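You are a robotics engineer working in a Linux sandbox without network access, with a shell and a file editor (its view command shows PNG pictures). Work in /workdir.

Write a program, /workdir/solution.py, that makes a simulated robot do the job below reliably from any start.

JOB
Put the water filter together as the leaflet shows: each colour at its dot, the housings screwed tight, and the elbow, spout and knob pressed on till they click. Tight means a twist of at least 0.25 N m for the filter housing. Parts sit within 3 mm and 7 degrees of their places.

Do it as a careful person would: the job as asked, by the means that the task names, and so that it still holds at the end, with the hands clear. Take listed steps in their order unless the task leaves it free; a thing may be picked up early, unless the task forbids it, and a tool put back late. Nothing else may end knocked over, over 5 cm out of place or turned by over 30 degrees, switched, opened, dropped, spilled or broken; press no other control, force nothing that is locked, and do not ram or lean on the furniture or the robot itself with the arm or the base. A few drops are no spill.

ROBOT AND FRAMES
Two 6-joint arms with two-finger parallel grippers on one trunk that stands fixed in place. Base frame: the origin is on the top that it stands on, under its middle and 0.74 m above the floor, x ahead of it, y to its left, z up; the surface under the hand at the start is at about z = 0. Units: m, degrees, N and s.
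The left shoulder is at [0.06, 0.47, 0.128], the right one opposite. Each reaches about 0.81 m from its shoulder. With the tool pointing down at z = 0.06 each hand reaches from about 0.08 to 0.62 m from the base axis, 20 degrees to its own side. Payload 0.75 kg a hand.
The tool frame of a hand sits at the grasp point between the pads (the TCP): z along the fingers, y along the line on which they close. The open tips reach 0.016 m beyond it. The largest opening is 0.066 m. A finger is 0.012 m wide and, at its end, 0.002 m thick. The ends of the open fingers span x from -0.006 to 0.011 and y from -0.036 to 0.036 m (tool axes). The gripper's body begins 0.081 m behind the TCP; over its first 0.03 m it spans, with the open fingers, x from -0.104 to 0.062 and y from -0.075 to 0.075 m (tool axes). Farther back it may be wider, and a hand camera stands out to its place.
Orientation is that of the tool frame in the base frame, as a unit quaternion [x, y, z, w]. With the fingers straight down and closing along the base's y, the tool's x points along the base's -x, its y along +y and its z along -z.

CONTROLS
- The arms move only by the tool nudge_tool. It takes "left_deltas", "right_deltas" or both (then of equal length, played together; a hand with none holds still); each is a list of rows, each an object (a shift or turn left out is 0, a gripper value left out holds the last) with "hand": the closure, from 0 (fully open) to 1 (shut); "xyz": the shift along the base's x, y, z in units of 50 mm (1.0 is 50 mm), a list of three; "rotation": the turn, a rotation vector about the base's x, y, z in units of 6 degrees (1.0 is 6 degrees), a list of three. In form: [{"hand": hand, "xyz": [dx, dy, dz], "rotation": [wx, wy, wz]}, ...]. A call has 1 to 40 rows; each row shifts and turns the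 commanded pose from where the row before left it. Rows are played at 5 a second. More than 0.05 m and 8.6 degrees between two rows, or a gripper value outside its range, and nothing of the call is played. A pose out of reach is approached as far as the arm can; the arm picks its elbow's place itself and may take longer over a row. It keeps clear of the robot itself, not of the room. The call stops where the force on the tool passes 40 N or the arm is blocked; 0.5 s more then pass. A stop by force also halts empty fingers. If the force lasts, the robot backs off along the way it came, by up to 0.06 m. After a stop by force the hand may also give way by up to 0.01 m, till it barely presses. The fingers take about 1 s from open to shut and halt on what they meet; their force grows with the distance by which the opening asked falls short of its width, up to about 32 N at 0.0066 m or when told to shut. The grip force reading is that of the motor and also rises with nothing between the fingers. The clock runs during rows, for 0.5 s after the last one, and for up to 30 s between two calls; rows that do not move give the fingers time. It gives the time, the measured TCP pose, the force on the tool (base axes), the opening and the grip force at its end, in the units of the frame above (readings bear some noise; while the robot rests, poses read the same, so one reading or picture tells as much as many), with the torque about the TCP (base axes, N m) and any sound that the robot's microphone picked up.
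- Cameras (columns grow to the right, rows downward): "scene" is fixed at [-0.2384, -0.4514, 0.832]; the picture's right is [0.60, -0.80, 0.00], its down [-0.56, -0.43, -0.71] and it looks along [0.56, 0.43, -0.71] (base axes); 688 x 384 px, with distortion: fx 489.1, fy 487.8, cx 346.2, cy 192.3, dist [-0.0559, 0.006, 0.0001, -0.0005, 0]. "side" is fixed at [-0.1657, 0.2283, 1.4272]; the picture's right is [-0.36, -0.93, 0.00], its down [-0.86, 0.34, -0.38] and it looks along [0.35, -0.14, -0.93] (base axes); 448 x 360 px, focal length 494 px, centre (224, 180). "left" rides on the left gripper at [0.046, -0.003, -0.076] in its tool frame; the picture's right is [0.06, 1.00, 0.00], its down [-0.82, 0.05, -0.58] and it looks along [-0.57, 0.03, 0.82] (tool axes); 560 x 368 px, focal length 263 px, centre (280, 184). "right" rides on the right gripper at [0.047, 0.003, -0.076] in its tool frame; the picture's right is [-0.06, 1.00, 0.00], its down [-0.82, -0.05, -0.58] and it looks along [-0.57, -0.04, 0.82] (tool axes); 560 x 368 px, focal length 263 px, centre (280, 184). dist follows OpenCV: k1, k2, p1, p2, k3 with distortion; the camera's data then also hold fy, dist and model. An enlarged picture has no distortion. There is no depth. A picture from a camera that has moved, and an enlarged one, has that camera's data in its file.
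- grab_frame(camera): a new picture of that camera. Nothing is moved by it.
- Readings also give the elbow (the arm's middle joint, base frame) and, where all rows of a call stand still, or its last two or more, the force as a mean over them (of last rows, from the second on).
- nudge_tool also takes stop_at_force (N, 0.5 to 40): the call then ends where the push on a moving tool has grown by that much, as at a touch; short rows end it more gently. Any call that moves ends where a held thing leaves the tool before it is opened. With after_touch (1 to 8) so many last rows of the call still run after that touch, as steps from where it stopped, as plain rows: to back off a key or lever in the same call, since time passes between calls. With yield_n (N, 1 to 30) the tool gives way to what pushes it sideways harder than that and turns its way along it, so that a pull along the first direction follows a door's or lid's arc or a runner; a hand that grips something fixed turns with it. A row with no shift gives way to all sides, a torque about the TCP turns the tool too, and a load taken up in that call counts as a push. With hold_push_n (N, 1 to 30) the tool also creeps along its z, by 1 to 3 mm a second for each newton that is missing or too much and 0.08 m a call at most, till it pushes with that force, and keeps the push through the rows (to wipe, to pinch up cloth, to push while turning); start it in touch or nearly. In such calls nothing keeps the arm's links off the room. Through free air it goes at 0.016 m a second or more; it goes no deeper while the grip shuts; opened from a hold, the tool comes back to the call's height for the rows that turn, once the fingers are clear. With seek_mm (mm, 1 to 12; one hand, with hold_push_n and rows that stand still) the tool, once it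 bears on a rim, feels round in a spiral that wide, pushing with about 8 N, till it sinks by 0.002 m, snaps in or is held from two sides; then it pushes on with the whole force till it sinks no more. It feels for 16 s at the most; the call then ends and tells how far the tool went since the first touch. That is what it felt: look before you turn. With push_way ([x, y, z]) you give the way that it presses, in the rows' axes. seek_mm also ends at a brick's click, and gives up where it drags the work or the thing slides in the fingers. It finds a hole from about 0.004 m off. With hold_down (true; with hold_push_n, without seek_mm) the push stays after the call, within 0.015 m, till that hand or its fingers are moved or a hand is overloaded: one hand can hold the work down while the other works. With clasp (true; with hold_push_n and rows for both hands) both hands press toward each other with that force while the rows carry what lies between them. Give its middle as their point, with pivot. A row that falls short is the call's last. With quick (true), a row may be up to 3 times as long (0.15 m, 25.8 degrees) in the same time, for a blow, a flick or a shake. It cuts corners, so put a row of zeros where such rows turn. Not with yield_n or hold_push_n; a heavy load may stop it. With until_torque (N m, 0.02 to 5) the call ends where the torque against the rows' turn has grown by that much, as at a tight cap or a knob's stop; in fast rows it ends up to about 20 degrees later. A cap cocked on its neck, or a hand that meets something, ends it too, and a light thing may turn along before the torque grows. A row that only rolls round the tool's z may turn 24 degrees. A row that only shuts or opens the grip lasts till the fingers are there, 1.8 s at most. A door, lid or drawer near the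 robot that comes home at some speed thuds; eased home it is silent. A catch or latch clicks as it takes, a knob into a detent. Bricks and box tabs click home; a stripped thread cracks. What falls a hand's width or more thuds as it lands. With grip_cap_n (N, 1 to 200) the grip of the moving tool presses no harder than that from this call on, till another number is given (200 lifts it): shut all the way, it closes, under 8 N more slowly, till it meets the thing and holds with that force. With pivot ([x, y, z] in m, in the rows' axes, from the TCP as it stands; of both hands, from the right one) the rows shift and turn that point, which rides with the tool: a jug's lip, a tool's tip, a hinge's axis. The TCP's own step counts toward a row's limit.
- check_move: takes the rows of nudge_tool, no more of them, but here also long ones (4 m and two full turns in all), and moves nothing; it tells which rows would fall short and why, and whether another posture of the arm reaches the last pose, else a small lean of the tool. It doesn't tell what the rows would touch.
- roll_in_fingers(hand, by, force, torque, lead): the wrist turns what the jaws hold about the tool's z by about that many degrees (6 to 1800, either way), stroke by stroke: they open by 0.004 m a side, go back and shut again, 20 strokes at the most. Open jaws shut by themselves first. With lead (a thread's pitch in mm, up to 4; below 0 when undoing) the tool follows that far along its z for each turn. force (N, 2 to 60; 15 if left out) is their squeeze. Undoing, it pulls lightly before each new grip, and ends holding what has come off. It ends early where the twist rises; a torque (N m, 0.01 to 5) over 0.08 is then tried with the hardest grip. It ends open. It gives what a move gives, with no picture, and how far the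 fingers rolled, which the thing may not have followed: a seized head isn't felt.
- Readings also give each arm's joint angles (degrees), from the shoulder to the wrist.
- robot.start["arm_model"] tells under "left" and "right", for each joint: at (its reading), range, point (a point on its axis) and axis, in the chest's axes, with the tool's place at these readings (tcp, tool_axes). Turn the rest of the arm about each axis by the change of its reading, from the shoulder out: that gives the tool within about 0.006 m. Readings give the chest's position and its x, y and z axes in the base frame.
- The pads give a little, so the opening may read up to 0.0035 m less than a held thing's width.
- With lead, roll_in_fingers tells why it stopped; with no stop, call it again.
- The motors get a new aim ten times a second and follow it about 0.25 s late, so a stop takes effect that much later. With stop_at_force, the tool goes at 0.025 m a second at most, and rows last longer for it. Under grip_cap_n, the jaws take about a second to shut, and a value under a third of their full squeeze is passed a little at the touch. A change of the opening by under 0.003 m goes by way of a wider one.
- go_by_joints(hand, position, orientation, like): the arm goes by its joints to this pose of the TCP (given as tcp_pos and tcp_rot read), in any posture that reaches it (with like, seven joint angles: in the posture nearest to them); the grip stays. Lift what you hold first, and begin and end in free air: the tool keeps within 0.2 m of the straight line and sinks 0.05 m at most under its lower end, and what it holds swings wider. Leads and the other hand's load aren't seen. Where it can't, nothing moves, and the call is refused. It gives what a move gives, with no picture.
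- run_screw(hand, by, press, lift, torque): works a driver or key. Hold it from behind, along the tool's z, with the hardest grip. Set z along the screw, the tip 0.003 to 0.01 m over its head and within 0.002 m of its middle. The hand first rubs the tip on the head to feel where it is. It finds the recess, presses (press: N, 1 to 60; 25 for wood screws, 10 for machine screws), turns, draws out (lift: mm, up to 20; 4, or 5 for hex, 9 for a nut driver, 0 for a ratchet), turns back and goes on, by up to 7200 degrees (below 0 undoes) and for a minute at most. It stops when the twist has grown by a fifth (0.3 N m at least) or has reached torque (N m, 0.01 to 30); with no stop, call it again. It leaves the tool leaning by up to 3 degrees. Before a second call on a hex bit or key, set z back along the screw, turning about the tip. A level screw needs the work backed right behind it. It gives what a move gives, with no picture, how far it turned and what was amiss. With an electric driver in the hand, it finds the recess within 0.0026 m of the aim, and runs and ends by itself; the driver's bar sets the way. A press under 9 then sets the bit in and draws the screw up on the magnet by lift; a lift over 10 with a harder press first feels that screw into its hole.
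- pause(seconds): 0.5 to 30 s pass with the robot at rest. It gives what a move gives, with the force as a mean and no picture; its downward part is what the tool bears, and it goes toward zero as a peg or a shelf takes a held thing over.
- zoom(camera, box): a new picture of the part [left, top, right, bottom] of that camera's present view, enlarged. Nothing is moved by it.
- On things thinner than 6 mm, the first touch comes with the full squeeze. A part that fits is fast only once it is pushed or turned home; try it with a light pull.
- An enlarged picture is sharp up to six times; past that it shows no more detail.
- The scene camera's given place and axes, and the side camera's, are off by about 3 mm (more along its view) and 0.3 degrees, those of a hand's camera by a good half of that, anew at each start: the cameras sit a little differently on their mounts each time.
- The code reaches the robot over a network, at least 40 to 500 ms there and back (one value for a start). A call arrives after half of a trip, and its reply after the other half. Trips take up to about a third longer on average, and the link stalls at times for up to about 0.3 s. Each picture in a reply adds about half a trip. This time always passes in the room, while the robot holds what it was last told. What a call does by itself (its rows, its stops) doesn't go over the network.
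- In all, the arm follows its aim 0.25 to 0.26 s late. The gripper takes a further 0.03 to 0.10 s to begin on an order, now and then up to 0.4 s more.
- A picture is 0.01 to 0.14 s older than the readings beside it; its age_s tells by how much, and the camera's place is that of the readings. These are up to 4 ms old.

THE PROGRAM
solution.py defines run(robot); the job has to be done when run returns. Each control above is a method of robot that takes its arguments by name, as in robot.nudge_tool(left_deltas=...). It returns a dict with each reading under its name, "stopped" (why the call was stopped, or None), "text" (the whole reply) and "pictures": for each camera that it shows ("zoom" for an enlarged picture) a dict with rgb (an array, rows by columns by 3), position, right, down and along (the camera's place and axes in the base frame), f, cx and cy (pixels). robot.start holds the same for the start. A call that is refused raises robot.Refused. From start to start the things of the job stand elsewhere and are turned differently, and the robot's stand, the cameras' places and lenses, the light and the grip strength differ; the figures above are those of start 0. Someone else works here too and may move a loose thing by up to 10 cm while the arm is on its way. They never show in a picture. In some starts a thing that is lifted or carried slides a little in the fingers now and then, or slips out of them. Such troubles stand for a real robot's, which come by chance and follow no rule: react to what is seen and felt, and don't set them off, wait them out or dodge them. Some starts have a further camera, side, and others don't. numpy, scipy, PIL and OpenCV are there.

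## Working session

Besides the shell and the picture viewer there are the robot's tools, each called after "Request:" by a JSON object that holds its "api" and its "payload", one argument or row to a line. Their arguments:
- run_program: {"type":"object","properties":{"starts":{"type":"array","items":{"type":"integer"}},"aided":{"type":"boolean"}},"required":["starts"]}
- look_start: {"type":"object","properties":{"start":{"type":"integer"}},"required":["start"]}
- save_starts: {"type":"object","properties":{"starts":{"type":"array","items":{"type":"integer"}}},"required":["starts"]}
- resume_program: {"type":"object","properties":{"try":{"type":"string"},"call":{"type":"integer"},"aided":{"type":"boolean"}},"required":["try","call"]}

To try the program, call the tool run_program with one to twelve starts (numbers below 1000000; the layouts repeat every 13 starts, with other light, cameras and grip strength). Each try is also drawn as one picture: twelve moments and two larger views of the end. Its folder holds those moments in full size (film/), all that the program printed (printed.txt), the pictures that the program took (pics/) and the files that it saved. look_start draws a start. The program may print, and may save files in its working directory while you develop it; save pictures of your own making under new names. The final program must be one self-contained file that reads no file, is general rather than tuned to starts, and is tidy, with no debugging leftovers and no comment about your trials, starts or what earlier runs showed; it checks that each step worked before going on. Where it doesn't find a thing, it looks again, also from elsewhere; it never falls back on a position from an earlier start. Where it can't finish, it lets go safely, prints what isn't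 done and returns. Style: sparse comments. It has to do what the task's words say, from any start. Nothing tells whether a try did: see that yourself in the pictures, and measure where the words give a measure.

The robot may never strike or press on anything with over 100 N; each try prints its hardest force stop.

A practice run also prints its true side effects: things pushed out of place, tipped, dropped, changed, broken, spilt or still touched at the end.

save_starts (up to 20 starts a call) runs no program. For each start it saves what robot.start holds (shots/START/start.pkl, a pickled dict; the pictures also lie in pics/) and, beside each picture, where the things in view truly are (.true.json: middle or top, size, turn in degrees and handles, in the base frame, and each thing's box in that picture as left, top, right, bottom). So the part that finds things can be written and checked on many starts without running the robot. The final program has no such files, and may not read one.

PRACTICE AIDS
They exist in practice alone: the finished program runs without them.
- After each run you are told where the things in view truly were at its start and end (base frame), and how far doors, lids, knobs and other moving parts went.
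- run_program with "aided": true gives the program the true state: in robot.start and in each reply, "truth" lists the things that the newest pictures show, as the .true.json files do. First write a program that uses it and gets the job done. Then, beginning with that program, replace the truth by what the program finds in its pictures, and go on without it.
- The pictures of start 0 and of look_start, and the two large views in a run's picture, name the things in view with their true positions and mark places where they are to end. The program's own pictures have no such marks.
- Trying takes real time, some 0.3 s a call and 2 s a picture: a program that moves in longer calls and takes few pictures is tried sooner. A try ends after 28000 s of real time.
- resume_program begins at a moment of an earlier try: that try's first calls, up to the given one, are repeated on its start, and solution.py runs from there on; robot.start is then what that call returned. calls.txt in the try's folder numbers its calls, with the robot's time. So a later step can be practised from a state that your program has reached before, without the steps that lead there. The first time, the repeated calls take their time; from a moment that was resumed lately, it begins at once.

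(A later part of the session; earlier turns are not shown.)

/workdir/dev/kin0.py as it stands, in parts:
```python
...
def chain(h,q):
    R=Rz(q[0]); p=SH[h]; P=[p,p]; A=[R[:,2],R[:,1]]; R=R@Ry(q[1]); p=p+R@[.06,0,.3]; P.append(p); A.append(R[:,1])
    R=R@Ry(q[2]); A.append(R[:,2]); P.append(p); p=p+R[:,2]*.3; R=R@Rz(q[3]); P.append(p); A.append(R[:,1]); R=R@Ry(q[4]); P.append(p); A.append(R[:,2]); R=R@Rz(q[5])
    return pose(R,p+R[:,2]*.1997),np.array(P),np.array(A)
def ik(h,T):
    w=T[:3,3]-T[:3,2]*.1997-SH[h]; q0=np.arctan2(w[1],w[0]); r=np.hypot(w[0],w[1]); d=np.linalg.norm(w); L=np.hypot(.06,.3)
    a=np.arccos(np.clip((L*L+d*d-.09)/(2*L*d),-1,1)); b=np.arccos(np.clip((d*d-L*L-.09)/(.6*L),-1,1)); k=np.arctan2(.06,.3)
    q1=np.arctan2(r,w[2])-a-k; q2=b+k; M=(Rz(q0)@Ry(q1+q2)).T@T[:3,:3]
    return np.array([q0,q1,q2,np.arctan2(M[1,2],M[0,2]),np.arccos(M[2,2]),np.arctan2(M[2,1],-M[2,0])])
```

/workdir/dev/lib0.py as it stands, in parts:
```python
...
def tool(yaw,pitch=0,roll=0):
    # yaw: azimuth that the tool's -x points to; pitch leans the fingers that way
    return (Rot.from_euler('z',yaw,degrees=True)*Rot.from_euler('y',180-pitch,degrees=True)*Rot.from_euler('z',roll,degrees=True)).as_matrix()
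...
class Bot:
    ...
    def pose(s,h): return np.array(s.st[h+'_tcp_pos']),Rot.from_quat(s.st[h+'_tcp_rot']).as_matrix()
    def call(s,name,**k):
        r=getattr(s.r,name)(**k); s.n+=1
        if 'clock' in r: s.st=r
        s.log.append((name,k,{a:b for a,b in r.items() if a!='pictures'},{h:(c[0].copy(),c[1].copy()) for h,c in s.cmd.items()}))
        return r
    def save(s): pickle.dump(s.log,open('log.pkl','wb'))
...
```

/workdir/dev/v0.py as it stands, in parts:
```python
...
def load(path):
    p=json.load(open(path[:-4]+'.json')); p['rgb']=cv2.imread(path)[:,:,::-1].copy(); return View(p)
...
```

```bash
cd /workdir; cat dev/lib0.py; cat dev/kin0.py; cat dev/v0.py
```

```text
import numpy as np, cv2, pickle, time, os
from scipy.spatial.transform import Rotation as Rot
SH={'left':np.array([0.06,0.47,0.128]),'right':np.array([0.06,-0.47,0.128])}
def tool(yaw,pitch=0,roll=0):
    # yaw: azimuth that the tool's -x points to; pitch leans the fingers that way
    return (Rot.from_euler('z',yaw,degrees=True)*Rot.from_euler('y',180-pitch,degrees=True)*Rot.from_euler('z',roll,degrees=True)).as_matrix()
def az(h,p): d=np.array(p)-SH[h]; return np.degrees(np.arctan2(d[1],d[0]))
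class Bot:
    def __init__(s,robot):
        s.r=robot; s.st=dict(robot.start); s.log=[]; s.n=0; s.t0=time.time()
        s.cmd={h:s.pose(h) for h in SH}
        s.log.append(('start',{},{k:v for k,v in s.st.items() if k!='pictures'},None))
    def pose(s,h): return np.array(s.st[h+'_tcp_pos']),Rot.from_quat(s.st[h+'_tcp_rot']).as_matrix()
    def call(s,name,**k):
        r=getattr(s.r,name)(**k); s.n+=1
        if 'clock' in r: s.st=r
        s.log.append((name,k,{a:b for a,b in r.items() if a!='pictures'},{h:(c[0].copy(),c[1].copy()) for h,c in s.cmd.items()}))
        return r
    def save(s): pickle.dump(s.log,open('log.pkl','wb'))
    def rows(s,h,p,R,step=0.045,ang=8):
        p0,R0=s.cmd[h]; p=np.array(p,float)
        rv=Rot.from_matrix(R@R0.T).as_rotvec(degrees=True); d=p-p0
        n=max(1,int(np.ceil(max(np.linalg.norm(d)/step,np.linalg.norm(rv)/ang))))
        s.cmd[h]=(p,R)
        return [{'xyz':list(d/n/0.05),'rotation':list(rv/n/6)} for i in range(n)]
    def go(s,h,*ways,still=0,step=0.045,**k):
        rows=[]
        for p,R in ways: rows+=s.rows(h,p,R,step)
        rows+=[{}]*0+[{'xyz':[0,0,0]}]*still
        for i in range(0,len(rows),40):
            r=s.call('nudge_tool',**{h+'_deltas':rows[i:i+40]},**k)
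        s.show(h,r); return r
    def grip(s,h,v,n=1,**k):
        r=s.call('nudge_tool',**{h+'_deltas':[{'hand':v}]*n},**k); s.show(h,r); return r
    def show(s,h,r):
        p,R=s.pose(h); c=s.cmd[h]
        print(s.n,r['clock'],h,r['stopped'],p,'lag',np.round((p-c[0])*1e3,1),np.round(Rot.from_matrix(R@c[1].T).as_rotvec(degrees=True),1),'F',r[h+'_force'],'T',r[h+'_wrist_torque'],'gap',r[h+'_finger_gap'],r[h+'_grip_force'],r[h+'_joint angles'],[l for l in r['text'].split('\n') if not l.startswith(('left','right','chest','clock'))] or '')
    def pic(s,c): return s.call('grab_frame',camera=c)['pictures'][c]
    def zoom(s,c,box): return s.call('zoom',camera=c,box=[float(b) for b in box])['pictures']['zoom']
    def zoom_at(s,c,cam,P,k):
        d=np.array(P)-cam['position']; z=d@cam['along']; u=cam['cx']+cam['f']*(d@cam['right'])/z; v=cam['cy']+cam['f']*(d@cam['down'])/z
        H,W=cam['rgb'].shape[:2]; w,h=W/k/2,H/k/2
        u=np.clip(u,w,W-w); v=np.clip(v,h,H-h)
        return s.zoom(c,[u-w,v-h,u+w,v+h])
    def look(s,h,P,dist,yaw,pitch,off=0):
        # tool pose that puts P on a ray 'off' degrees above the picture's middle
        R=tool(yaw,pitch); a=np.radians(35-off); ray=np.array([-np.sin(a),0,np.cos(a)])
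        return np.array(P)-R@(np.array([0.046,0,-0.076])+dist*ray),R
from v0 import *
SH={'left':np.array([0.06,0.47,0.128]),'right':np.array([0.06,-0.47,0.128])}
def Rx(a): c,s=np.cos(a),np.sin(a); return np.array([[1,0,0],[0,c,-s],[0,s,c]])
def Ry(a): c,s=np.cos(a),np.sin(a); return np.array([[c,0,s],[0,1,0],[-s,0,c]])
def Rz(a): c,s=np.cos(a),np.sin(a); return np.array([[c,-s,0],[s,c,0],[0,0,1]])
def chain(h,q):
    R=Rz(q[0]); p=SH[h]; P=[p,p]; A=[R[:,2],R[:,1]]; R=R@Ry(q[1]); p=p+R@[.06,0,.3]; P.append(p); A.append(R[:,1])
    R=R@Ry(q[2]); A.append(R[:,2]); P.append(p); p=p+R[:,2]*.3; R=R@Rz(q[3]); P.append(p); A.append(R[:,1]); R=R@Ry(q[4]); P.append(p); A.append(R[:,2]); R=R@Rz(q[5])
    return pose(R,p+R[:,2]*.1997),np.array(P),np.array(A)
def ik(h,T):
    w=T[:3,3]-T[:3,2]*.1997-SH[h]; q0=np.arctan2(w[1],w[0]); r=np.hypot(w[0],w[1]); d=np.linalg.norm(w); L=np.hypot(.06,.3)
    a=np.arccos(np.clip((L*L+d*d-.09)/(2*L*d),-1,1)); b=np.arccos(np.clip((d*d-L*L-.09)/(.6*L),-1,1)); k=np.arctan2(.06,.3)
    q1=np.arctan2(r,w[2])-a-k; q2=b+k; M=(Rz(q0)@Ry(q1+q2)).T@T[:3,:3]
    return np.array([q0,q1,q2,np.arctan2(M[1,2],M[0,2]),np.arccos(M[2,2]),np.arctan2(M[2,1],-M[2,0])])
import numpy as np, cv2, json, pickle, glob
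from scipy.spatial.transform import Rotation as Rot
cv2.setNumThreads(1)
def pose(R=None,p=(0,0,0)):
    T=np.eye(4); T[:3,3]=p
    if R is not None: T[:3,:3]=R
    return T
def inv(T): return pose(T[:3,:3].T,-T[:3,:3].T@T[:3,3])
def app(T,P): return np.asarray(P)@T[:3,:3].T+T[:3,3]
def rotv(v): return cv2.Rodrigues(np.asarray(v,float))[0]
def logr(R): return Rot.from_matrix(R).as_rotvec()
def unit(v): return v/(np.linalg.norm(v,axis=-1,keepdims=True)+1e-12)
class View:
    def __init__(s,p):
        img=p['rgb']; s.f,s.cx,s.cy=p['f'],p['cx'],p['cy']
        if 'dist' in p:
            K=np.array([[s.f,0,s.cx],[0,p.get('fy',s.f),s.cy],[0,0,1]]); N=K.copy(); N[1,1]=s.f
            img=cv2.undistort(img,K,np.array(p['dist'],float),None,N)
        s.rgb=img; s.img=img.astype(np.float32); s.h,s.w=img.shape[:2]
        u,_,v=np.linalg.svd(np.array([p['right'],p['down'],p['along']]).T); s.T=pose(u@v,p['position'])
    def px(s,P): return P[...,:2]/P[...,2:]*s.f+[s.cx-.5,s.cy-.5]
    def ray(s,uv): uv=np.asarray(uv,float); return np.concatenate([(uv-[s.cx-.5,s.cy-.5])/s.f,np.ones(uv.shape[:-1]+(1,))],-1)
    def at(s,uv): return cv2.remap(s.img,uv[...,0].astype(np.float32),uv[...,1].astype(np.float32),cv2.INTER_LINEAR,borderMode=cv2.BORDER_REPLICATE)
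def load(path):
    p=json.load(open(path[:-4]+'.json')); p['rgb']=cv2.imread(path)[:,:,::-1].copy(); return View(p)
WHITE=(188,187,182); GREY=(102,103,108); WOOD=(140,100,62)
G0=dict(t=24,bx=85,by=26,br=21.5,bh=38,bc=1.5,sr=5.7,sh=62,sc=1.2,dy=-10,dr=7.5,gx=72,gy=-42,gr=6.5,px=100,py=-44,pr=12,pr2=11,ph=40,pb=7.6,ky=-44,kr=4.5,kh=40,X=135,Y=70)
def base(g):
    # cones: x,y,z0,z1,r0,r1,hole,top colour,side shade
    c=[];t=g['t']
    for i,col in zip((-1,0,1),((195,190,175),(30,30,30),(40,85,160))):
        x=i*g['bx']
        c+=[(x,g['by'],t,g['bh']-g['bc'],g['br'],g['br'],0,*GREY,.6),(x,g['by'],g['bh']-g['bc'],g['bh'],g['br'],g['br']-g['bc'],0,*GREY,.95),
            (x,g['by'],g['bh'],g['sh']-g['sc'],g['sr'],g['sr'],0,*GREY,.7),(x,g['by'],g['sh']-g['sc'],g['sh'],g['sr'],g['sr']-g['sc'],0,*GREY,1)]
        if i>=0: c+=[(x,g['dy'],t,t+.2,g['dr'],g['dr'],0,*((np.array(col)*2+80)/3),1)]
    for i,col in ((-1,(45,135,50)),(1,(200,90,25))):
        c+=[(i*g['gx'],g['gy'],t,t+.2,g['gr'],g['gr'],0,*col,1),(i*g['px'],g['py'],t,t+7,g['pr'],g['pr'],0,*GREY,.65),(i*g['px'],g['py'],t+7,g['ph'],g['pr'],g['pr2'],g['pb'],*GREY,.85)]
    c+=[(0,g['ky'],t,g['kh'],g['kr'],g['kr'],0,165,120,35,.75)]
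    c=np.array(c,float); c[:,:7]*=1e-3
    return dict(cones=c,box=np.array([g['X'],g['Y'],t])*1e-3)
def cast(B,o,D):
    c=B['cones']; n=len(D); ox=o[0]-c[:,0]; oy=o[1]-c[:,1]; dx,dy,dz=D[:,:1],D[:,1:2],D[:,2:]
    k=(c[:,5]-c[:,4])/(c[:,3]-c[:,2]); r=c[:,4]+k*(o[2]-c[:,2])
    a=dx*dx+dy*dy-(k*dz)**2; b=ox*dx+oy*dy-r*k*dz; cc=ox*ox+oy*oy-r*r; q=b*b-a*cc
    with np.errstate(all='ignore'):
        ts=(-b-np.sqrt(q))/a; z=o[2]+ts*dz; ts=np.where((q>0)&(z>c[:,2])&(z<c[:,3])&(ts>0),ts,9)
        up=o[2]>c[:,3]; tt=(np.where(up,c[:,3],c[:,2])-o[2])/dz; rr=np.hypot(ox+tt*dx,oy+tt*dy); tt=np.where((rr<np.where(up,c[:,5],c[:,4]))&(tt>0),tt,9)
    shade=np.where(ts<tt,c[:,10],np.where(rr<c[:,6],.3,1)); t=np.minimum(ts,tt); i=t.argmin(1); j=np.arange(n)
    t=t[j,i]; col=c[i,7:10]*shade[j,i][:,None]
    if 'box' in B:
        hi=B['box']; lo=np.array([-hi[0],-hi[1],0]); t0=np.minimum((lo-o)/D,(hi-o)/D); t1=np.maximum((lo-o)/D,(hi-o)/D).min(1); tb=t0.max(1)
        hit=(tb<t1)&(tb>0)&(tb<t); t=np.where(hit,tb,t); col[hit]=np.outer(np.where(t0.argmax(1)==2,1,.68),WHITE)[hit]
    return t,col
def contour(B,o,nc=28,nl=5):
    c=B['cones']; a=np.linspace(0,2*np.pi,nc,endpoint=False); u=np.stack([np.cos(a),np.sin(a),0*a],1); tg=np.stack([-np.sin(a),np.cos(a),0*a],1); P=[];T=[]
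    for x,y,z0,z1,r0,r1,hole in c[:,:7]:
        for z,r in ((z1,r1),(z0,r0),(z1,hole)):
            if r>0 and not(z==z0 and z1-z0<.002): P.append([x,y,z]+r*u); T.append(tg)
        if z1-z0>.003:
            d=np.hypot(o[0]-x,o[1]-y); b=np.arctan2(o[1]-y,o[0]-x); w=np.arccos(np.clip((r0+(r1-r0)*(o[2]-z0)/(z1-z0))/d,-1,1))
            for e in (b+w,b-w):
                v=np.array([np.cos(e),np.sin(e),0]); p0=[x,y,z0]+r0*v; p1=[x,y,z1]+r1*v
                P.append(p0+np.outer((np.arange(nl)+.5)/nl,p1-p0)); T.append(np.tile(unit(p1-p0),(nl,1)))
    if 'box' in B:
        X,Y,t=B['box']; k=np.array([[X,Y,t],[-X,Y,t],[-X,-Y,t],[X,-Y,t]])
        for i in range(4):
            p0,p1=k[i],k[(i+1)%4]; m=24 if i%2==0 else 12; P.append(p0+np.outer(np.linspace(.06,.94,m),p1-p0)); T.append(np.tile(unit(p1-p0),(m,1)))
    return np.vstack(P),np.vstack(T)
def edges(v,B,T,bg=WOOD):
    o=inv(T)[:3,3]; P,Tg=contour(B,o); Pc=app(T,P); uv=v.px(Pc); t=unit(v.px(app(T,P+1e-4*Tg))-uv); n=np.stack([t[:,1],-t[:,0]],1)
    ok=(Pc[:,2]>.03)&(uv>4).all(1)&(uv<[v.w-5,v.h-5]).all(1); idx=np.flatnonzero(ok); P,uv,n,z=P[ok],uv[ok],n[ok],Pc[ok,2]
    s=np.maximum(1.0,v.f*.0004/z)[:,None]
    (t0,c0),(t1,c1),(t2,c2),(t3,c3)=[cast(B,o,v.ray(uv+k*s*n)@T[:3,:3]) for k in (-.15,.15,-2,2)]
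    for tt,c in ((t0,c0),(t1,c1),(t2,c2),(t3,c3)): c[tt>5]=bg
    e=c1-c0; m=np.linalg.norm(e,axis=1); ok=(np.abs(np.minimum(t0,t1)-z)<.004)&(m>35)&(np.linalg.norm(c3-c2-e,axis=1)<.45*m)
    return idx[ok],P[ok],uv[ok],n[ok],c0[ok],c1[ok]
def match(a,b,c0,c1):
    e=c1-c0; m=np.linalg.norm(e,axis=-1); g=b-a; along=(g*e).sum(-1)/m; cos=np.clip(along/(np.linalg.norm(g,axis=-1)+4),0,1)
    dark=(np.minimum(a.max(-1)-np.minimum(45,.5*c0.max(-1)),b.max(-1)-np.minimum(45,.5*c1.max(-1)))>0)
    return np.clip(along/m,0,.8)/.8*cos**2*dark,along
def shift(v,uv,n,c0,c1,R,step):
    g=np.arange(-R,R+1,step); S=np.stack(np.meshgrid(g,g),-1).reshape(-1,2); k=slice(None,None,max(1,len(uv)//150))
    p=uv[k,None]+S; d=n[k,None]*step
    sc=match(v.at(p-d),v.at(p+d),c0[k,None],c1[k,None])[0].mean(0); i=sc.argmax(); return S[i],sc[i]
def search(v,uv,n,c0,c1,R):
    t=np.arange(-R-2,R+3); I=v.at(uv[:,None]+t[None,:,None]*n[:,None]); sc,_=match(I[:,:-4],I[:,4:],c0[:,None],c1[:,None]); t=t[2:-2]
    g=((I[:,3:-1]-I[:,1:-3])*unit(c1-c0)[:,None]).sum(-1); pk=np.zeros_like(sc); pk[:,1:-1]=(g[:,1:-1]>=g[:,:-2])&(g[:,1:-1]>g[:,2:])
    w=sc*pk*np.exp(-.7*(t/R)**2); i=np.clip(w.argmax(1),1,len(t)-2); j=np.arange(len(uv)); a,b,c=g[j,i-1],g[j,i],g[j,i+1]
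    return t[i]+np.clip(.5*(a-c)/(a-2*b+c-1e-6),-.6,.6),(sc*pk)[j,i]
def fit(v,B,T,R0=40):
    _,P,uv,n,c0,c1=edges(v,B,T); S,sc=shift(v,uv,n,c0,c1,R0,3); T=pose(rotv([-S[1]/v.f,S[0]/v.f,0]))@T
    for R in (12,8,8,5,3,3):
        idx,P,uv,n,c0,c1=edges(v,B,T); d,w=search(v,uv,n,c0,c1,R); tgt=((uv+d[:,None]*n)*n).sum(1); w=w*(w>.25)
        for it in range(5):
            Pc=app(T,P); r=tgt-(v.px(Pc)*n).sum(1); gP=np.c_[n,-(n*Pc[:,:2]).sum(1)/Pc[:,2]]*(v.f/Pc[:,2:]); J=np.c_[gP,np.cross(Pc,gP)]
            W=w/(1+(r/(R/5))**2)**2; x=np.linalg.solve((J.T*W)@J+np.diag([1e4]*3+[1e2]*3),(J.T*W)@r); T=pose(rotv(x[3:]),x[:3])@T
    good=(w>0)&(np.abs(r)<1)
    return T,dict(idx=idx,uv=uv,n=n,tgt=tgt,w=w,r=r,good=good,S=S)
def draw(v,f,k=1):
    im=cv2.resize(v.rgb[:,:,::-1],None,fx=k,fy=k,interpolation=cv2.INTER_CUBIC)
    for p,g in zip(f['uv'],f['good']): cv2.circle(im,tuple(np.round((p+.5)*k-.5).astype(int)),1,(0,255,0) if g else (0,0,255),-1)
    return im
```

View /workdir/start0/pics/000_scene.png

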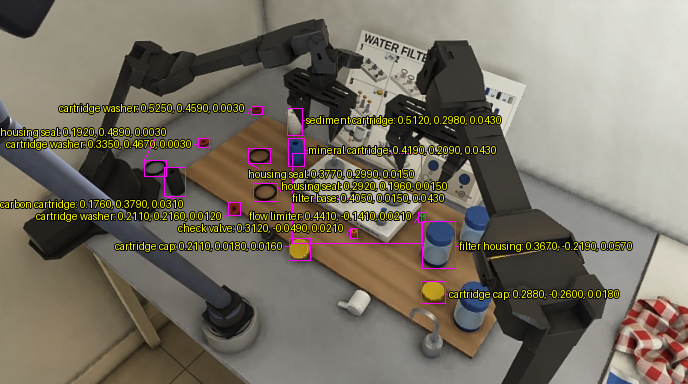

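```bash
cd /workdir; cat dev/cal3.py; cat dev/cal2.py; cat dev/mont.py; python3 -c "
import json
d=json.load(open('shots/0/pics/000_side.true.json'))
print(json.dumps(d)[:2500])
"; ls runs/002_start1 runs/003_start1 runs/005_start1 runs/006_start1; nproc; free -m
```

```text
from kin0 import *
from scipy.optimize import least_squares
np.set_printoptions(suppress=True,linewidth=200,precision=2)
out=pickle.load(open('cal.pkl','rb'))
for key in ((1,'right'),(1,'left')):
    o=out[key][0]; q=ik(key[1],o['tool']); print(np.degrees(q),np.delete(o['q'],2),np.abs(chain(key[1],q)[0]-o['tool']).max())
def tau(h,q):
    T,P,A=chain(h,q); m=[(0.8,(P[1]+P[2])/2,2),(0.9,(P[2]+P[4])/2,4),(0.9,app(T,[-.012,0,-.11]),6)]
    t=np.zeros(6)
    for w,c,n in m: t[:n]+=(np.cross(c-P[:n],[0,0,-9.8*w])*A[:n]).sum(1)
    return t
def res(key,x,k,mode):
    h=key[1]; r=[]; M=pose(rotv(x[9:12]),x[6:9])
    for o in out[key]:
        q=ik(h,o['tool']); t=tau(h,q); dq=x[:6]+k[:6]*t
        if mode>0: dq=dq+k[6:12]*np.tanh(t/.05)
        if mode>1: dq=dq+k[12:18]*np.tanh((ik(h,pose(o['cmd'][1],o['cmd'][0]))-q)/.003)
        T=chain(h,q+dq)[0]; Tm=o['C']@inv(o['read'])@o['tool']@inv(M); 
        r.append(np.r_[(Tm[:3,3]-T[:3,3])*1e3,np.degrees(logr(Tm[:3,:3]@T[:3,:3].T))])
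    return np.array(r)
keys=list(out); Wt=np.array([1,1,1,4,4,4])
for mode in (0,1,2):
    f=lambda X:np.concatenate([np.r_[(res(key,X[18+12*i:30+12*i],X[:18],mode)*Wt).ravel(),X[24+12*i:27+12*i]/.002,X[27+12*i:30+12*i]/.003] for i,key in enumerate(keys)]+[X[:18]])
    X=least_squares(f,np.zeros(18+12*len(keys)),max_nfev=4).x
    print('mode',mode,'k',np.degrees(X[:18]))
    for i,key in enumerate(keys):
        x=X[18+12*i:30+12*i]; print(key,np.degrees(x[:6]),x[6:9]*1e3,np.degrees(x[9:]),'rms',res(key,x,X[:18],mode).std(0))
from v0 import *
W=pose(Rot.from_euler('z',-90,degrees=True).as_matrix(),[.405,.015,.012]); g=pickle.load(open('g.pkl','rb')); B=base(g); out={}
for s in (1,3,8,10):
    log=pickle.load(open(f'/workdir/runs/004_start{s}/log.pkl','rb'))
    fs=[f for f in sorted(glob.glob(f'/workdir/runs/004_start{s}/pics/*_[lr]*t.png')) if '000_' not in f]; k=0
    for i,l in enumerate(log):
        if l[0]!='grab_frame': continue
        h=l[1]['camera']; st=log[i-1][2]; v=load(fs[k]); k+=1
        T,ft=fit(v,B,inv(v.T)@W); T,ft=fit(v,B,T,3); C=W@inv(T); Tt=pose(Rot.from_quat(st[h+'_tcp_rot']).as_matrix(),st[h+'_tcp_pos'])
        out.setdefault((s,h),[]).append(dict(C=C,read=v.T,tool=Tt,q=st[h+'_joint angles'],good=ft['good'].mean(),F=st[h+'_force'],Tq=st[h+'_wrist_torque'],cmd=l[3][h]))
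pickle.dump(out,open('cal.pkl','wb'))
np.set_printoptions(suppress=True,linewidth=200)
for key in ((1,'right'),(1,'left'),(3,'right'),(3,'left')):
    print(key, np.round(inv(out[key][0]['tool'])@out[key][0]['read'],4)[:3].tolist())
    for o in out[key]:
        E=inv(o['tool'])@o['C']@inv(o['read'])@o['tool']; D=o['C']@inv(o['read'])
        print(round(o['good'],2),np.delete(o['q'],2),'tcp err',np.round((app(D,o['tool'][:3,3])-o['tool'][:3,3])*1e3,1),'rot(tool)',np.round(np.degrees(logr(E[:3,:3])),2))
import sys,cv2,numpy as np,os
def mont(files,cols=3,w=None,out='/workdir/pics/t.png',labels=None):
    ims=[cv2.imread(f) if isinstance(f,str) else f for f in files]
    w=w or ims[0].shape[1]; h=int(ims[0].shape[0]*w/ims[0].shape[1]); o=[]
    for k,(f,i) in enumerate(zip(files,ims)):
        s=min(w/i.shape[1],h/i.shape[0]); i=cv2.resize(i,None,fx=s,fy=s,interpolation=cv2.INTER_AREA if s<1 else cv2.INTER_CUBIC)[:h,:w]
        c=np.zeros((h,w,3),np.uint8); c[:i.shape[0],:i.shape[1]]=i
        t=labels[k] if labels else (os.path.basename(f)[:-4] if isinstance(f,str) else '')
        cv2.putText(c,t,(3,13),0,0.45,(0,0,0),3); cv2.putText(c,t,(3,13),0,0.45,(0,255,255),1); o.append(c)
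    while len(o)%cols: o.append(o[0]*0)
    cv2.imwrite(out,np.vstack([np.hstack(o[i:i+cols]) for i in range(0,len(o),cols)]))
if __name__=='__main__': mont(sys.argv[3:],int(sys.argv[1]),int(sys.argv[2]))
{"time_s": 0.0, "things": [{"name": "filter base", "centre": [0.405, 0.015, 0.043], "size": [0.27, 0.14, 0.062], "yaw": -90.0, "tilt": 0, "foot_top_z": [0.012, 0.074], "box": [180, 133, 268, 203]}, {"name": "housing seal", "centre": [0.377, 0.299, 0.015], "size": [0.055, 0.055, 0.005], "yaw": 159.0, "tilt": 0, "foot_top_z": [0.012, 0.017], "box": [126, 199, 144, 211]}, {"name": "cartridge washer", "centre": [0.335, 0.467, 0.003], "size": [0.03, 0.03, 0.006], "yaw": 40.0, "tilt": 0, "foot_top_z": [0.0, 0.006], "box": [80, 237, 91, 247]}, {"name": "sediment cartridge", "centre": [0.512, 0.298, 0.043], "size": [0.036, 0.036, 0.062], "yaw": -130.0, "tilt": 0, "foot_top_z": [0.012, 0.074], "box": [112, 157, 128, 175]}, {"name": "cartridge cap", "centre": [0.211, 0.018, 0.016], "size": [0.044, 0.044, 0.012], "yaw": 12.0, "tilt": 33, "foot_top_z": [-0.002, 0.035], "box": [235, 217, 250, 232]}, {"name": "housing seal", "centre": [0.292, 0.196, 0.015], "size": [0.055, 0.055, 0.005], "yaw": -166.0, "tilt": 0, "foot_top_z": [0.012, 0.017], "box": [167, 213, 186, 231]}, {"name": "cartridge washer", "centre": [0.525, 0.459, 0.003], "size": [0.03, 0.03, 0.006], "yaw": -66.0, "tilt": 0, "foot_top_z": [0.0, 0.006], "box": [66, 180, 77, 190]}, {"name": "carbon cartridge", "centre": [0.176, 0.379, 0.031], "size": [0.036, 0.036, 0.062], "yaw": 154.0, "tilt": 0, "foot_top_z": [0.0, 0.062], "box": [123, 271, 136, 288]}, {"name": "cartridge cap", "centre": [0.288, -0.26, 0.018], "size": [0.044, 0.044, 0.012], "yaw": -107.0, "tilt": 0, "foot_top_z": [0.012, 0.024], "box": [309, 164, 323, 178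]}, {"name": "housing seal", "centre": [0.192, 0.489, 0.003], "size": [0.055, 0.055, 0.005], "yaw": -14.0, "tilt": 0, "foot_top_z": [0.0, 0.005], "box": [81, 280, 101, 300]}, {"name": "cartridge washer", "centre": [0.211, 0.216, 0.012], "size": [0.03, 0.03, 0.006], "yaw": -1.0, "tilt": 44, "foot_top_z": [-0.001, 0.025], "box": [174, 244, 184, 254]}, {"name": "mineral cartridge", "centre": [0.419, 0.209, 0.043], "size": [0.036, 0.036, 0.062], "yaw": 82.0, "tilt": 0, "foot_top_z": [0.012, 0.074], "box": [150, 173, 162, 189]}, {"name": "cartridge cap", "centre": [0.432, -0.336, 0.018], "size": [0.044, 0.044, 0.012], "yaw": -39.0, "tilt": 0, "foot_top_z": [0.012, 0.024], "box": [312, 121, 325, 132]}, {"name": "flow limiter", "centre": [0.441, -0.141, 0.021], "size": [0.014, 0.014, 0.018], "yaw": 100.0, "tilt": 0, "foot_top_z": [0.012, 0.03]}, {"name": "check valve", "centre": [0.312, -0.049, 0.02
runs/002_start1:
calls.txt
film
film.png
pics
printed.txt
solution.py
z_base.png
z_leaf.png
z_leaf0.png
z_leaf1.png
z_leaf2.png
z_leaf3.png
z_parts.png

runs/003_start1:
calls.txt
film
film.png
pics
printed.txt
solution.py

runs/005_start1:
calls.txt
film
film.png
log.pkl
out.txt
pics
printed.txt
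solution.py
truth.json

runs/006_start1:
calls.txt
film
film.png
log.pkl
out.txt
pics
printed.txt
solution.py
2
               total        used        free      shared  buff/cache   available
Mem:            3984         292        3664          13         244        3691
Swap:              0           0           0
```

View /workdir/runs/002_start1/z_leaf.png

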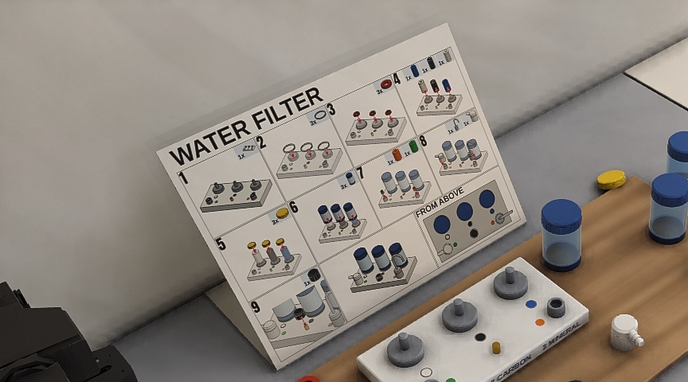

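View /workdir/runs/002_start1/z_parts.png

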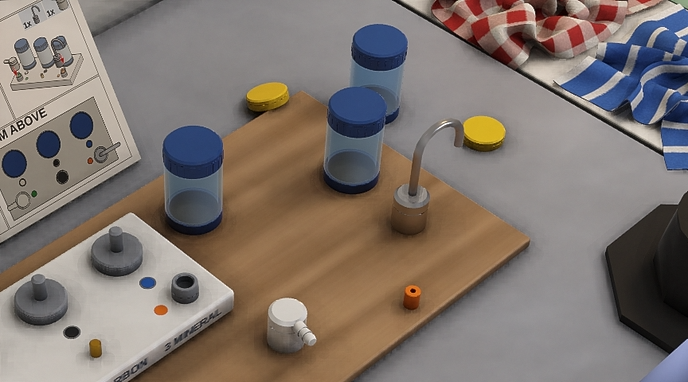

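```bash
cd /workdir; python3 dev/mont.py 3 560 runs/006_start1/pics/015_right.png runs/006_start1/pics/018_right.png runs/006_start1/pics/021_right.png runs/006_start1/pics/028_zoom.png runs/006_start1/pics/032_zoom.png runs/006_start1/pics/035_zoom.png; ls runs/006_start1/pics | grep png | tr '\n' ' '; cat runs/006_start1/solution.py
```

```text
000_left.png 000_right.png 000_scene.png 000_side.png 003_left.png 004_zoom.png 005_zoom.png 007_left.png 008_zoom.png 010_zoom.png 015_right.png 016_zoom.png 018_right.png 019_zoom.png 021_right.png 022_zoom.png 025_scene.png 028_zoom.png 032_zoom.png 035_zoom.png 036_side.png import sys,io,contextlib; sys.path.insert(0,'/workdir/dev')
from lib0 import *
def run(robot):
    with open('out.txt','w') as f, contextlib.redirect_stdout(f): main(robot)
def main(robot):
    b=Bot(robot)
    b.go('right',([0.3,-0.35,0.25],tool(0)))
    for y in (0.13,0.0):
        p,R=b.look('left',[0.58,y,0.13],0.33,-15,25,off=0); b.go('left',(p,R),still=1); c=b.pic('left')
        for bx in ([175,40,385,178],[175,140,385,278]): b.zoom('left',bx)
    b.go('left',([0.33,0.25,0.2],tool(-30)),([0.33,0.35,0.2],tool(0)))
    b.go('right',([0.4,-0.15,0.22],tool(35,50)))
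    for v in (0,0.5,1):
        b.grip('right',v); b.pic('right'); b.zoom('right',[140,60,420,244])
    b.go('right',([0.3,-0.1,0.2],tool(40,0))); sc=b.pic('scene')
    for yaw,g in ((-40,0),(50,0),(50,1)):
        b.go('right',([0.3,-0.1,0.2],tool(yaw,0))); b.grip('right',g); b.zoom_at('scene',sc,[0.3,-0.1,0.26],3)
    side=b.pic('side')
    b.save()
```

View /workdir/pics/t.png

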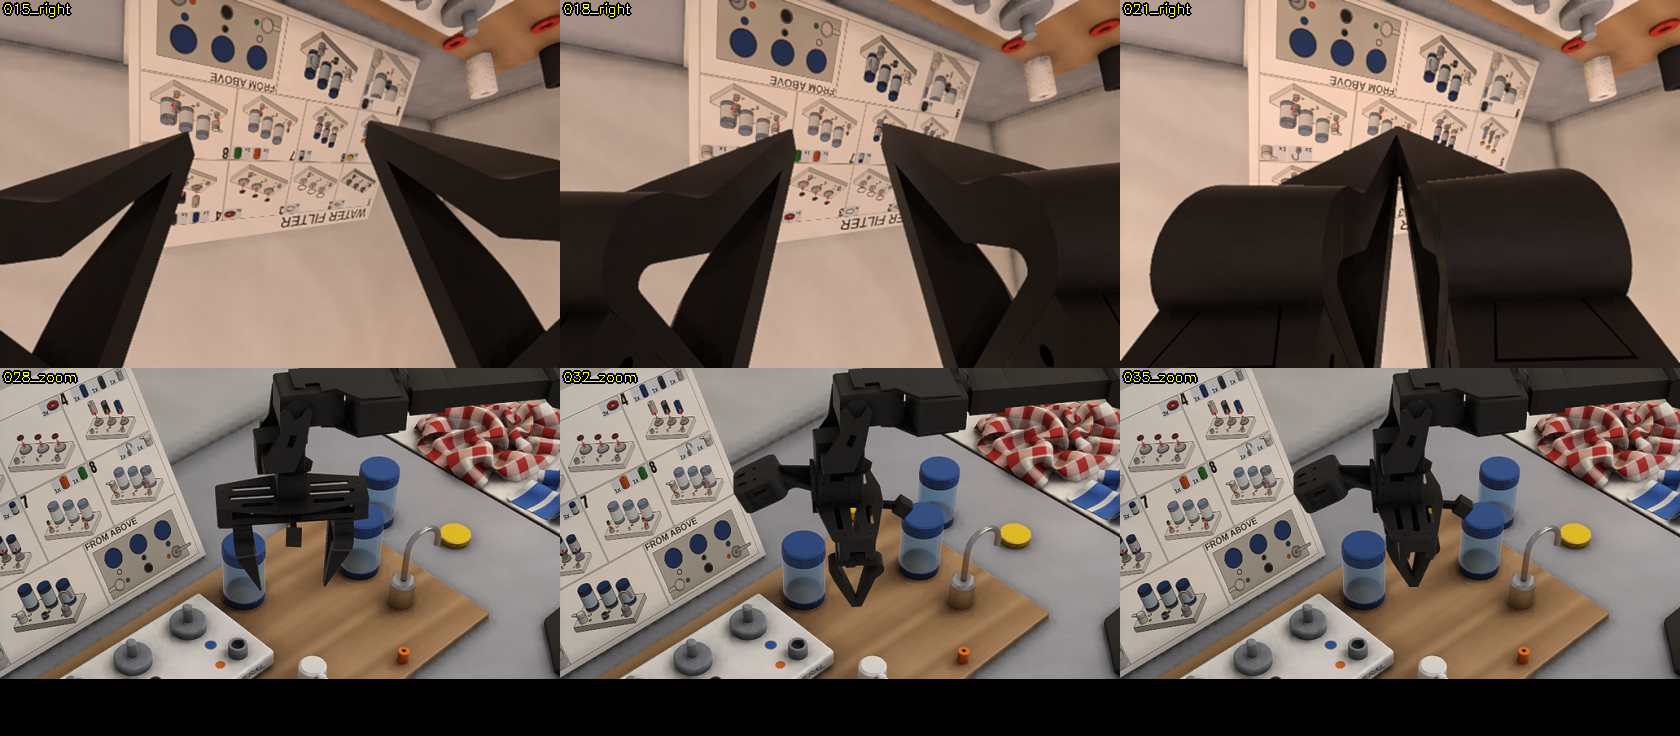

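```bash
cd /workdir; cat > solution.py <<'EOF'
import sys,io,contextlib; sys.path.insert(0,'/workdir/dev')
from lib0 import *
from kin0 import chain, ik, pose
def run(robot):
    with open('out.txt','w') as f, contextlib.redirect_stdout(f): main(robot)
def main(robot):
    b=Bot(robot); out=[]
    def to(qs,n=1,still=0):
        k={}
        for h,q in qs.items():
            T=chain(h,q)[0]; p0,R0=b.cmd[h]
            rv=Rot.from_matrix(T[:3,:3]@R0.T).as_rotvec(degrees=True); d=T[:3,3]-p0
            k[h+'_deltas']=[{'xyz':list(d/n/.05),'rotation':list(rv/n/6)}]*n+[{'xyz':[0,0,0]}]*still; b.cmd[h]=(T[:3,3],T[:3,:3])
        r=b.call('nudge_tool',**k)
        o={h:(qs[h].copy(),ik(h,pose(*b.pose(h)[::-1])),r[h+'_force'],r[h+'_wrist_torque'],r['clock'],r['stopped']) for h in qs}; out.append(o)
    q={'left':ik('left',pose(tool(-45,20),[.42,.11,.2])),'right':ik('right',pose(tool(10,0),[.35,-.35,.2]))}
    to(q,12)
    to(q,1,4)
    for sg,n in ((1,22),(-1,30),(1,25)):
        for i in range(n):
            for h in q: q[h]=q[h]+sg*np.radians([.05,.05,.1,.1,.1,.1])
            to(q)
    for sg in (1,-1,1,-1):
        for h in q: q[h]=q[h]+sg*np.radians(2)
        to(q,3); to(q,1,3)
    pickle.dump(out,open('fr.pkl','wb')); b.save()
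EOF
python3 dev/mont.py 2 840 runs/006_start1/pics/016_zoom.png runs/006_start1/pics/019_zoom.png runs/006_start1/pics/022_zoom.png runs/006_start1/pics/032_zoom.png
```

```text
(no output)
```

Request:
{"api": "run_program", "payload": {
  "starts": [1,8]
}}

```text
start 1: the program ran to its end; ended at 78 s after 87 calls; force stops 0; side effects: none; picture: runs/007_start1/film.png
truly, at the start (base frame, m): filter base middle [0.405, 0.015, 0.043], turned -90.0 degrees; housing seal middle [0.157, 0.114, 0.003], turned 165.0 degrees; cartridge washer middle [0.493, 0.211, 0.015], turned 81.0 degrees; sediment cartridge middle [0.502, 0.307, 0.043], turned -86.0 degrees; cartridge cap middle [0.122, -0.162, 0.006], turned 111.0 degrees; housing seal middle [0.261, 0.208, 0.015], turned -63.0 degrees; cartridge washer middle [0.416, 0.292, 0.015], turned -12.0 degrees; carbon cartridge middle [0.43, 0.396, 0.043], turned -85.0 degrees; cartridge cap middle [0.346, -0.473, 0.006], turned 174.0 degrees; housing seal middle [0.274, 0.11, 0.015], turned -153.0 degrees; cartridge washer middle [0.102, 0.226, 0.003], turned 176.0 degrees; mineral cartridge middle [0.17, 0.209, 0.031], turned -23.0 degrees; cartridge cap middle [0.529, -0.349, 0.013], turned 129.0 degrees; flow limiter middle [0.202, -0.027, 0.009], turned -26.0 degrees; check valve middle [0.235, -0.239, 0.021], turned -54.0 degrees; filter housing middle [0.45, -0.175, 0.057], turned -90.0 degrees
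truly, at the end (base frame, m): filter base middle [0.405, 0.015, 0.043], turned -90.0 degrees; housing seal middle [0.157, 0.114, 0.003], turned 165.0 degrees; cartridge washer middle [0.493, 0.211, 0.015], turned 81.0 degrees; sediment cartridge middle [0.502, 0.307, 0.043], turned -86.0 degrees; cartridge cap middle [0.122, -0.162, 0.006], turned 111.0 degrees; housing seal middle [0.261, 0.208, 0.015], turned -63.0 degrees; cartridge washer middle [0.416, 0.292, 0.015], turned -12.0 degrees; carbon cartridge middle [0.43, 0.396, 0.043], turned -85.0 degrees; cartridge cap middle [0.346, -0.473, 0.006], turned 174.0 degrees; housing seal middle [0.274, 0.11, 0.015], turned -153.0 degrees; cartridge washer middle [0.102, 0.226, 0.003], turned 176.0 degrees; mineral cartridge middle [0.17, 0.209, 0.031], turned -23.0 degrees; cartridge cap middle [0.529, -0.349, 0.013], turned 129.0 degrees; flow limiter middle [0.202, -0.027, 0.009], turned -26.0 degrees; check valve middle [0.235, -0.239, 0.021], turned -54.0 degrees; filter housing middle [0.45, -0.175, 0.057], turned -90.0 degrees

start 8: the program ran to its end; ended at 93 s after 87 calls; force stops 0; side effects: none; picture: runs/007_start8/film.png
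truly, at the start (base frame, m): filter base middle [0.405, 0.015, 0.043], turned -90.0 degrees; housing seal middle [0.451, 0.354, 0.015], turned 16.0 degrees; cartridge washer middle [0.508, 0.42, 0.012], turned -165.0 degrees; sediment cartridge middle [0.378, 0.221, 0.043], turned 37.0 degrees; cartridge cap middle [0.241, -0.341, 0.018], turned -149.0 degrees; housing seal middle [0.252, 0.138, 0.015], turned 162.0 degrees; cartridge washer middle [0.149, 0.279, 0.003], turned -12.0 degrees; carbon cartridge middle [0.509, 0.283, 0.043], turned 150.0 degrees; cartridge cap middle [0.377, -0.303, 0.018], turned 123.0 degrees; housing seal middle [0.305, 0.383, 0.015], turned 70.0 degrees; cartridge washer middle [0.341, 0.48, 0.003], turned -92.0 degrees; mineral cartridge middle [0.357, 0.296, 0.043], turned 71.0 degrees; cartridge cap middle [0.521, -0.343, 0.015], turned -32.0 degrees; flow limiter middle [0.266, 0.228, 0.021], turned -75.0 degrees; check valve middle [0.242, -0.059, 0.021], turned -65.0 degrees; filter housing middle [0.45, -0.175, 0.057], turned -90.0 degrees
truly, at the end (base frame, m): filter base middle [0.405, 0.015, 0.043], turned -90.0 degrees; housing seal middle [0.451, 0.354, 0.015], turned 16.0 degrees; cartridge washer middle [0.508, 0.42, 0.012], turned -165.0 degrees; sediment cartridge middle [0.378, 0.221, 0.043], turned 37.0 degrees; cartridge cap middle [0.241, -0.341, 0.018], turned -149.0 degrees; housing seal middle [0.252, 0.138, 0.015], turned 162.0 degrees; cartridge washer middle [0.149, 0.279, 0.003], turned -12.0 degrees; carbon cartridge middle [0.509, 0.283, 0.043], turned 150.0 degrees; cartridge cap middle [0.377, -0.303, 0.018], turned 123.0 degrees; housing seal middle [0.305, 0.383, 0.015], turned 70.0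 degrees; cartridge washer middle [0.341, 0.48, 0.003], turned -92.0 degrees; mineral cartridge middle [0.357, 0.296, 0.043], turned 71.0 degrees; cartridge cap middle [0.521, -0.343, 0.015], turned -32.0 degrees; check valve middle [0.242, -0.059, 0.021], turned -65.0 degrees; filter housing middle [0.45, -0.175, 0.057], turned -90.0 degrees; filter housing middle [0.45, -0.261, 0.057], turned -90.0 degrees
```

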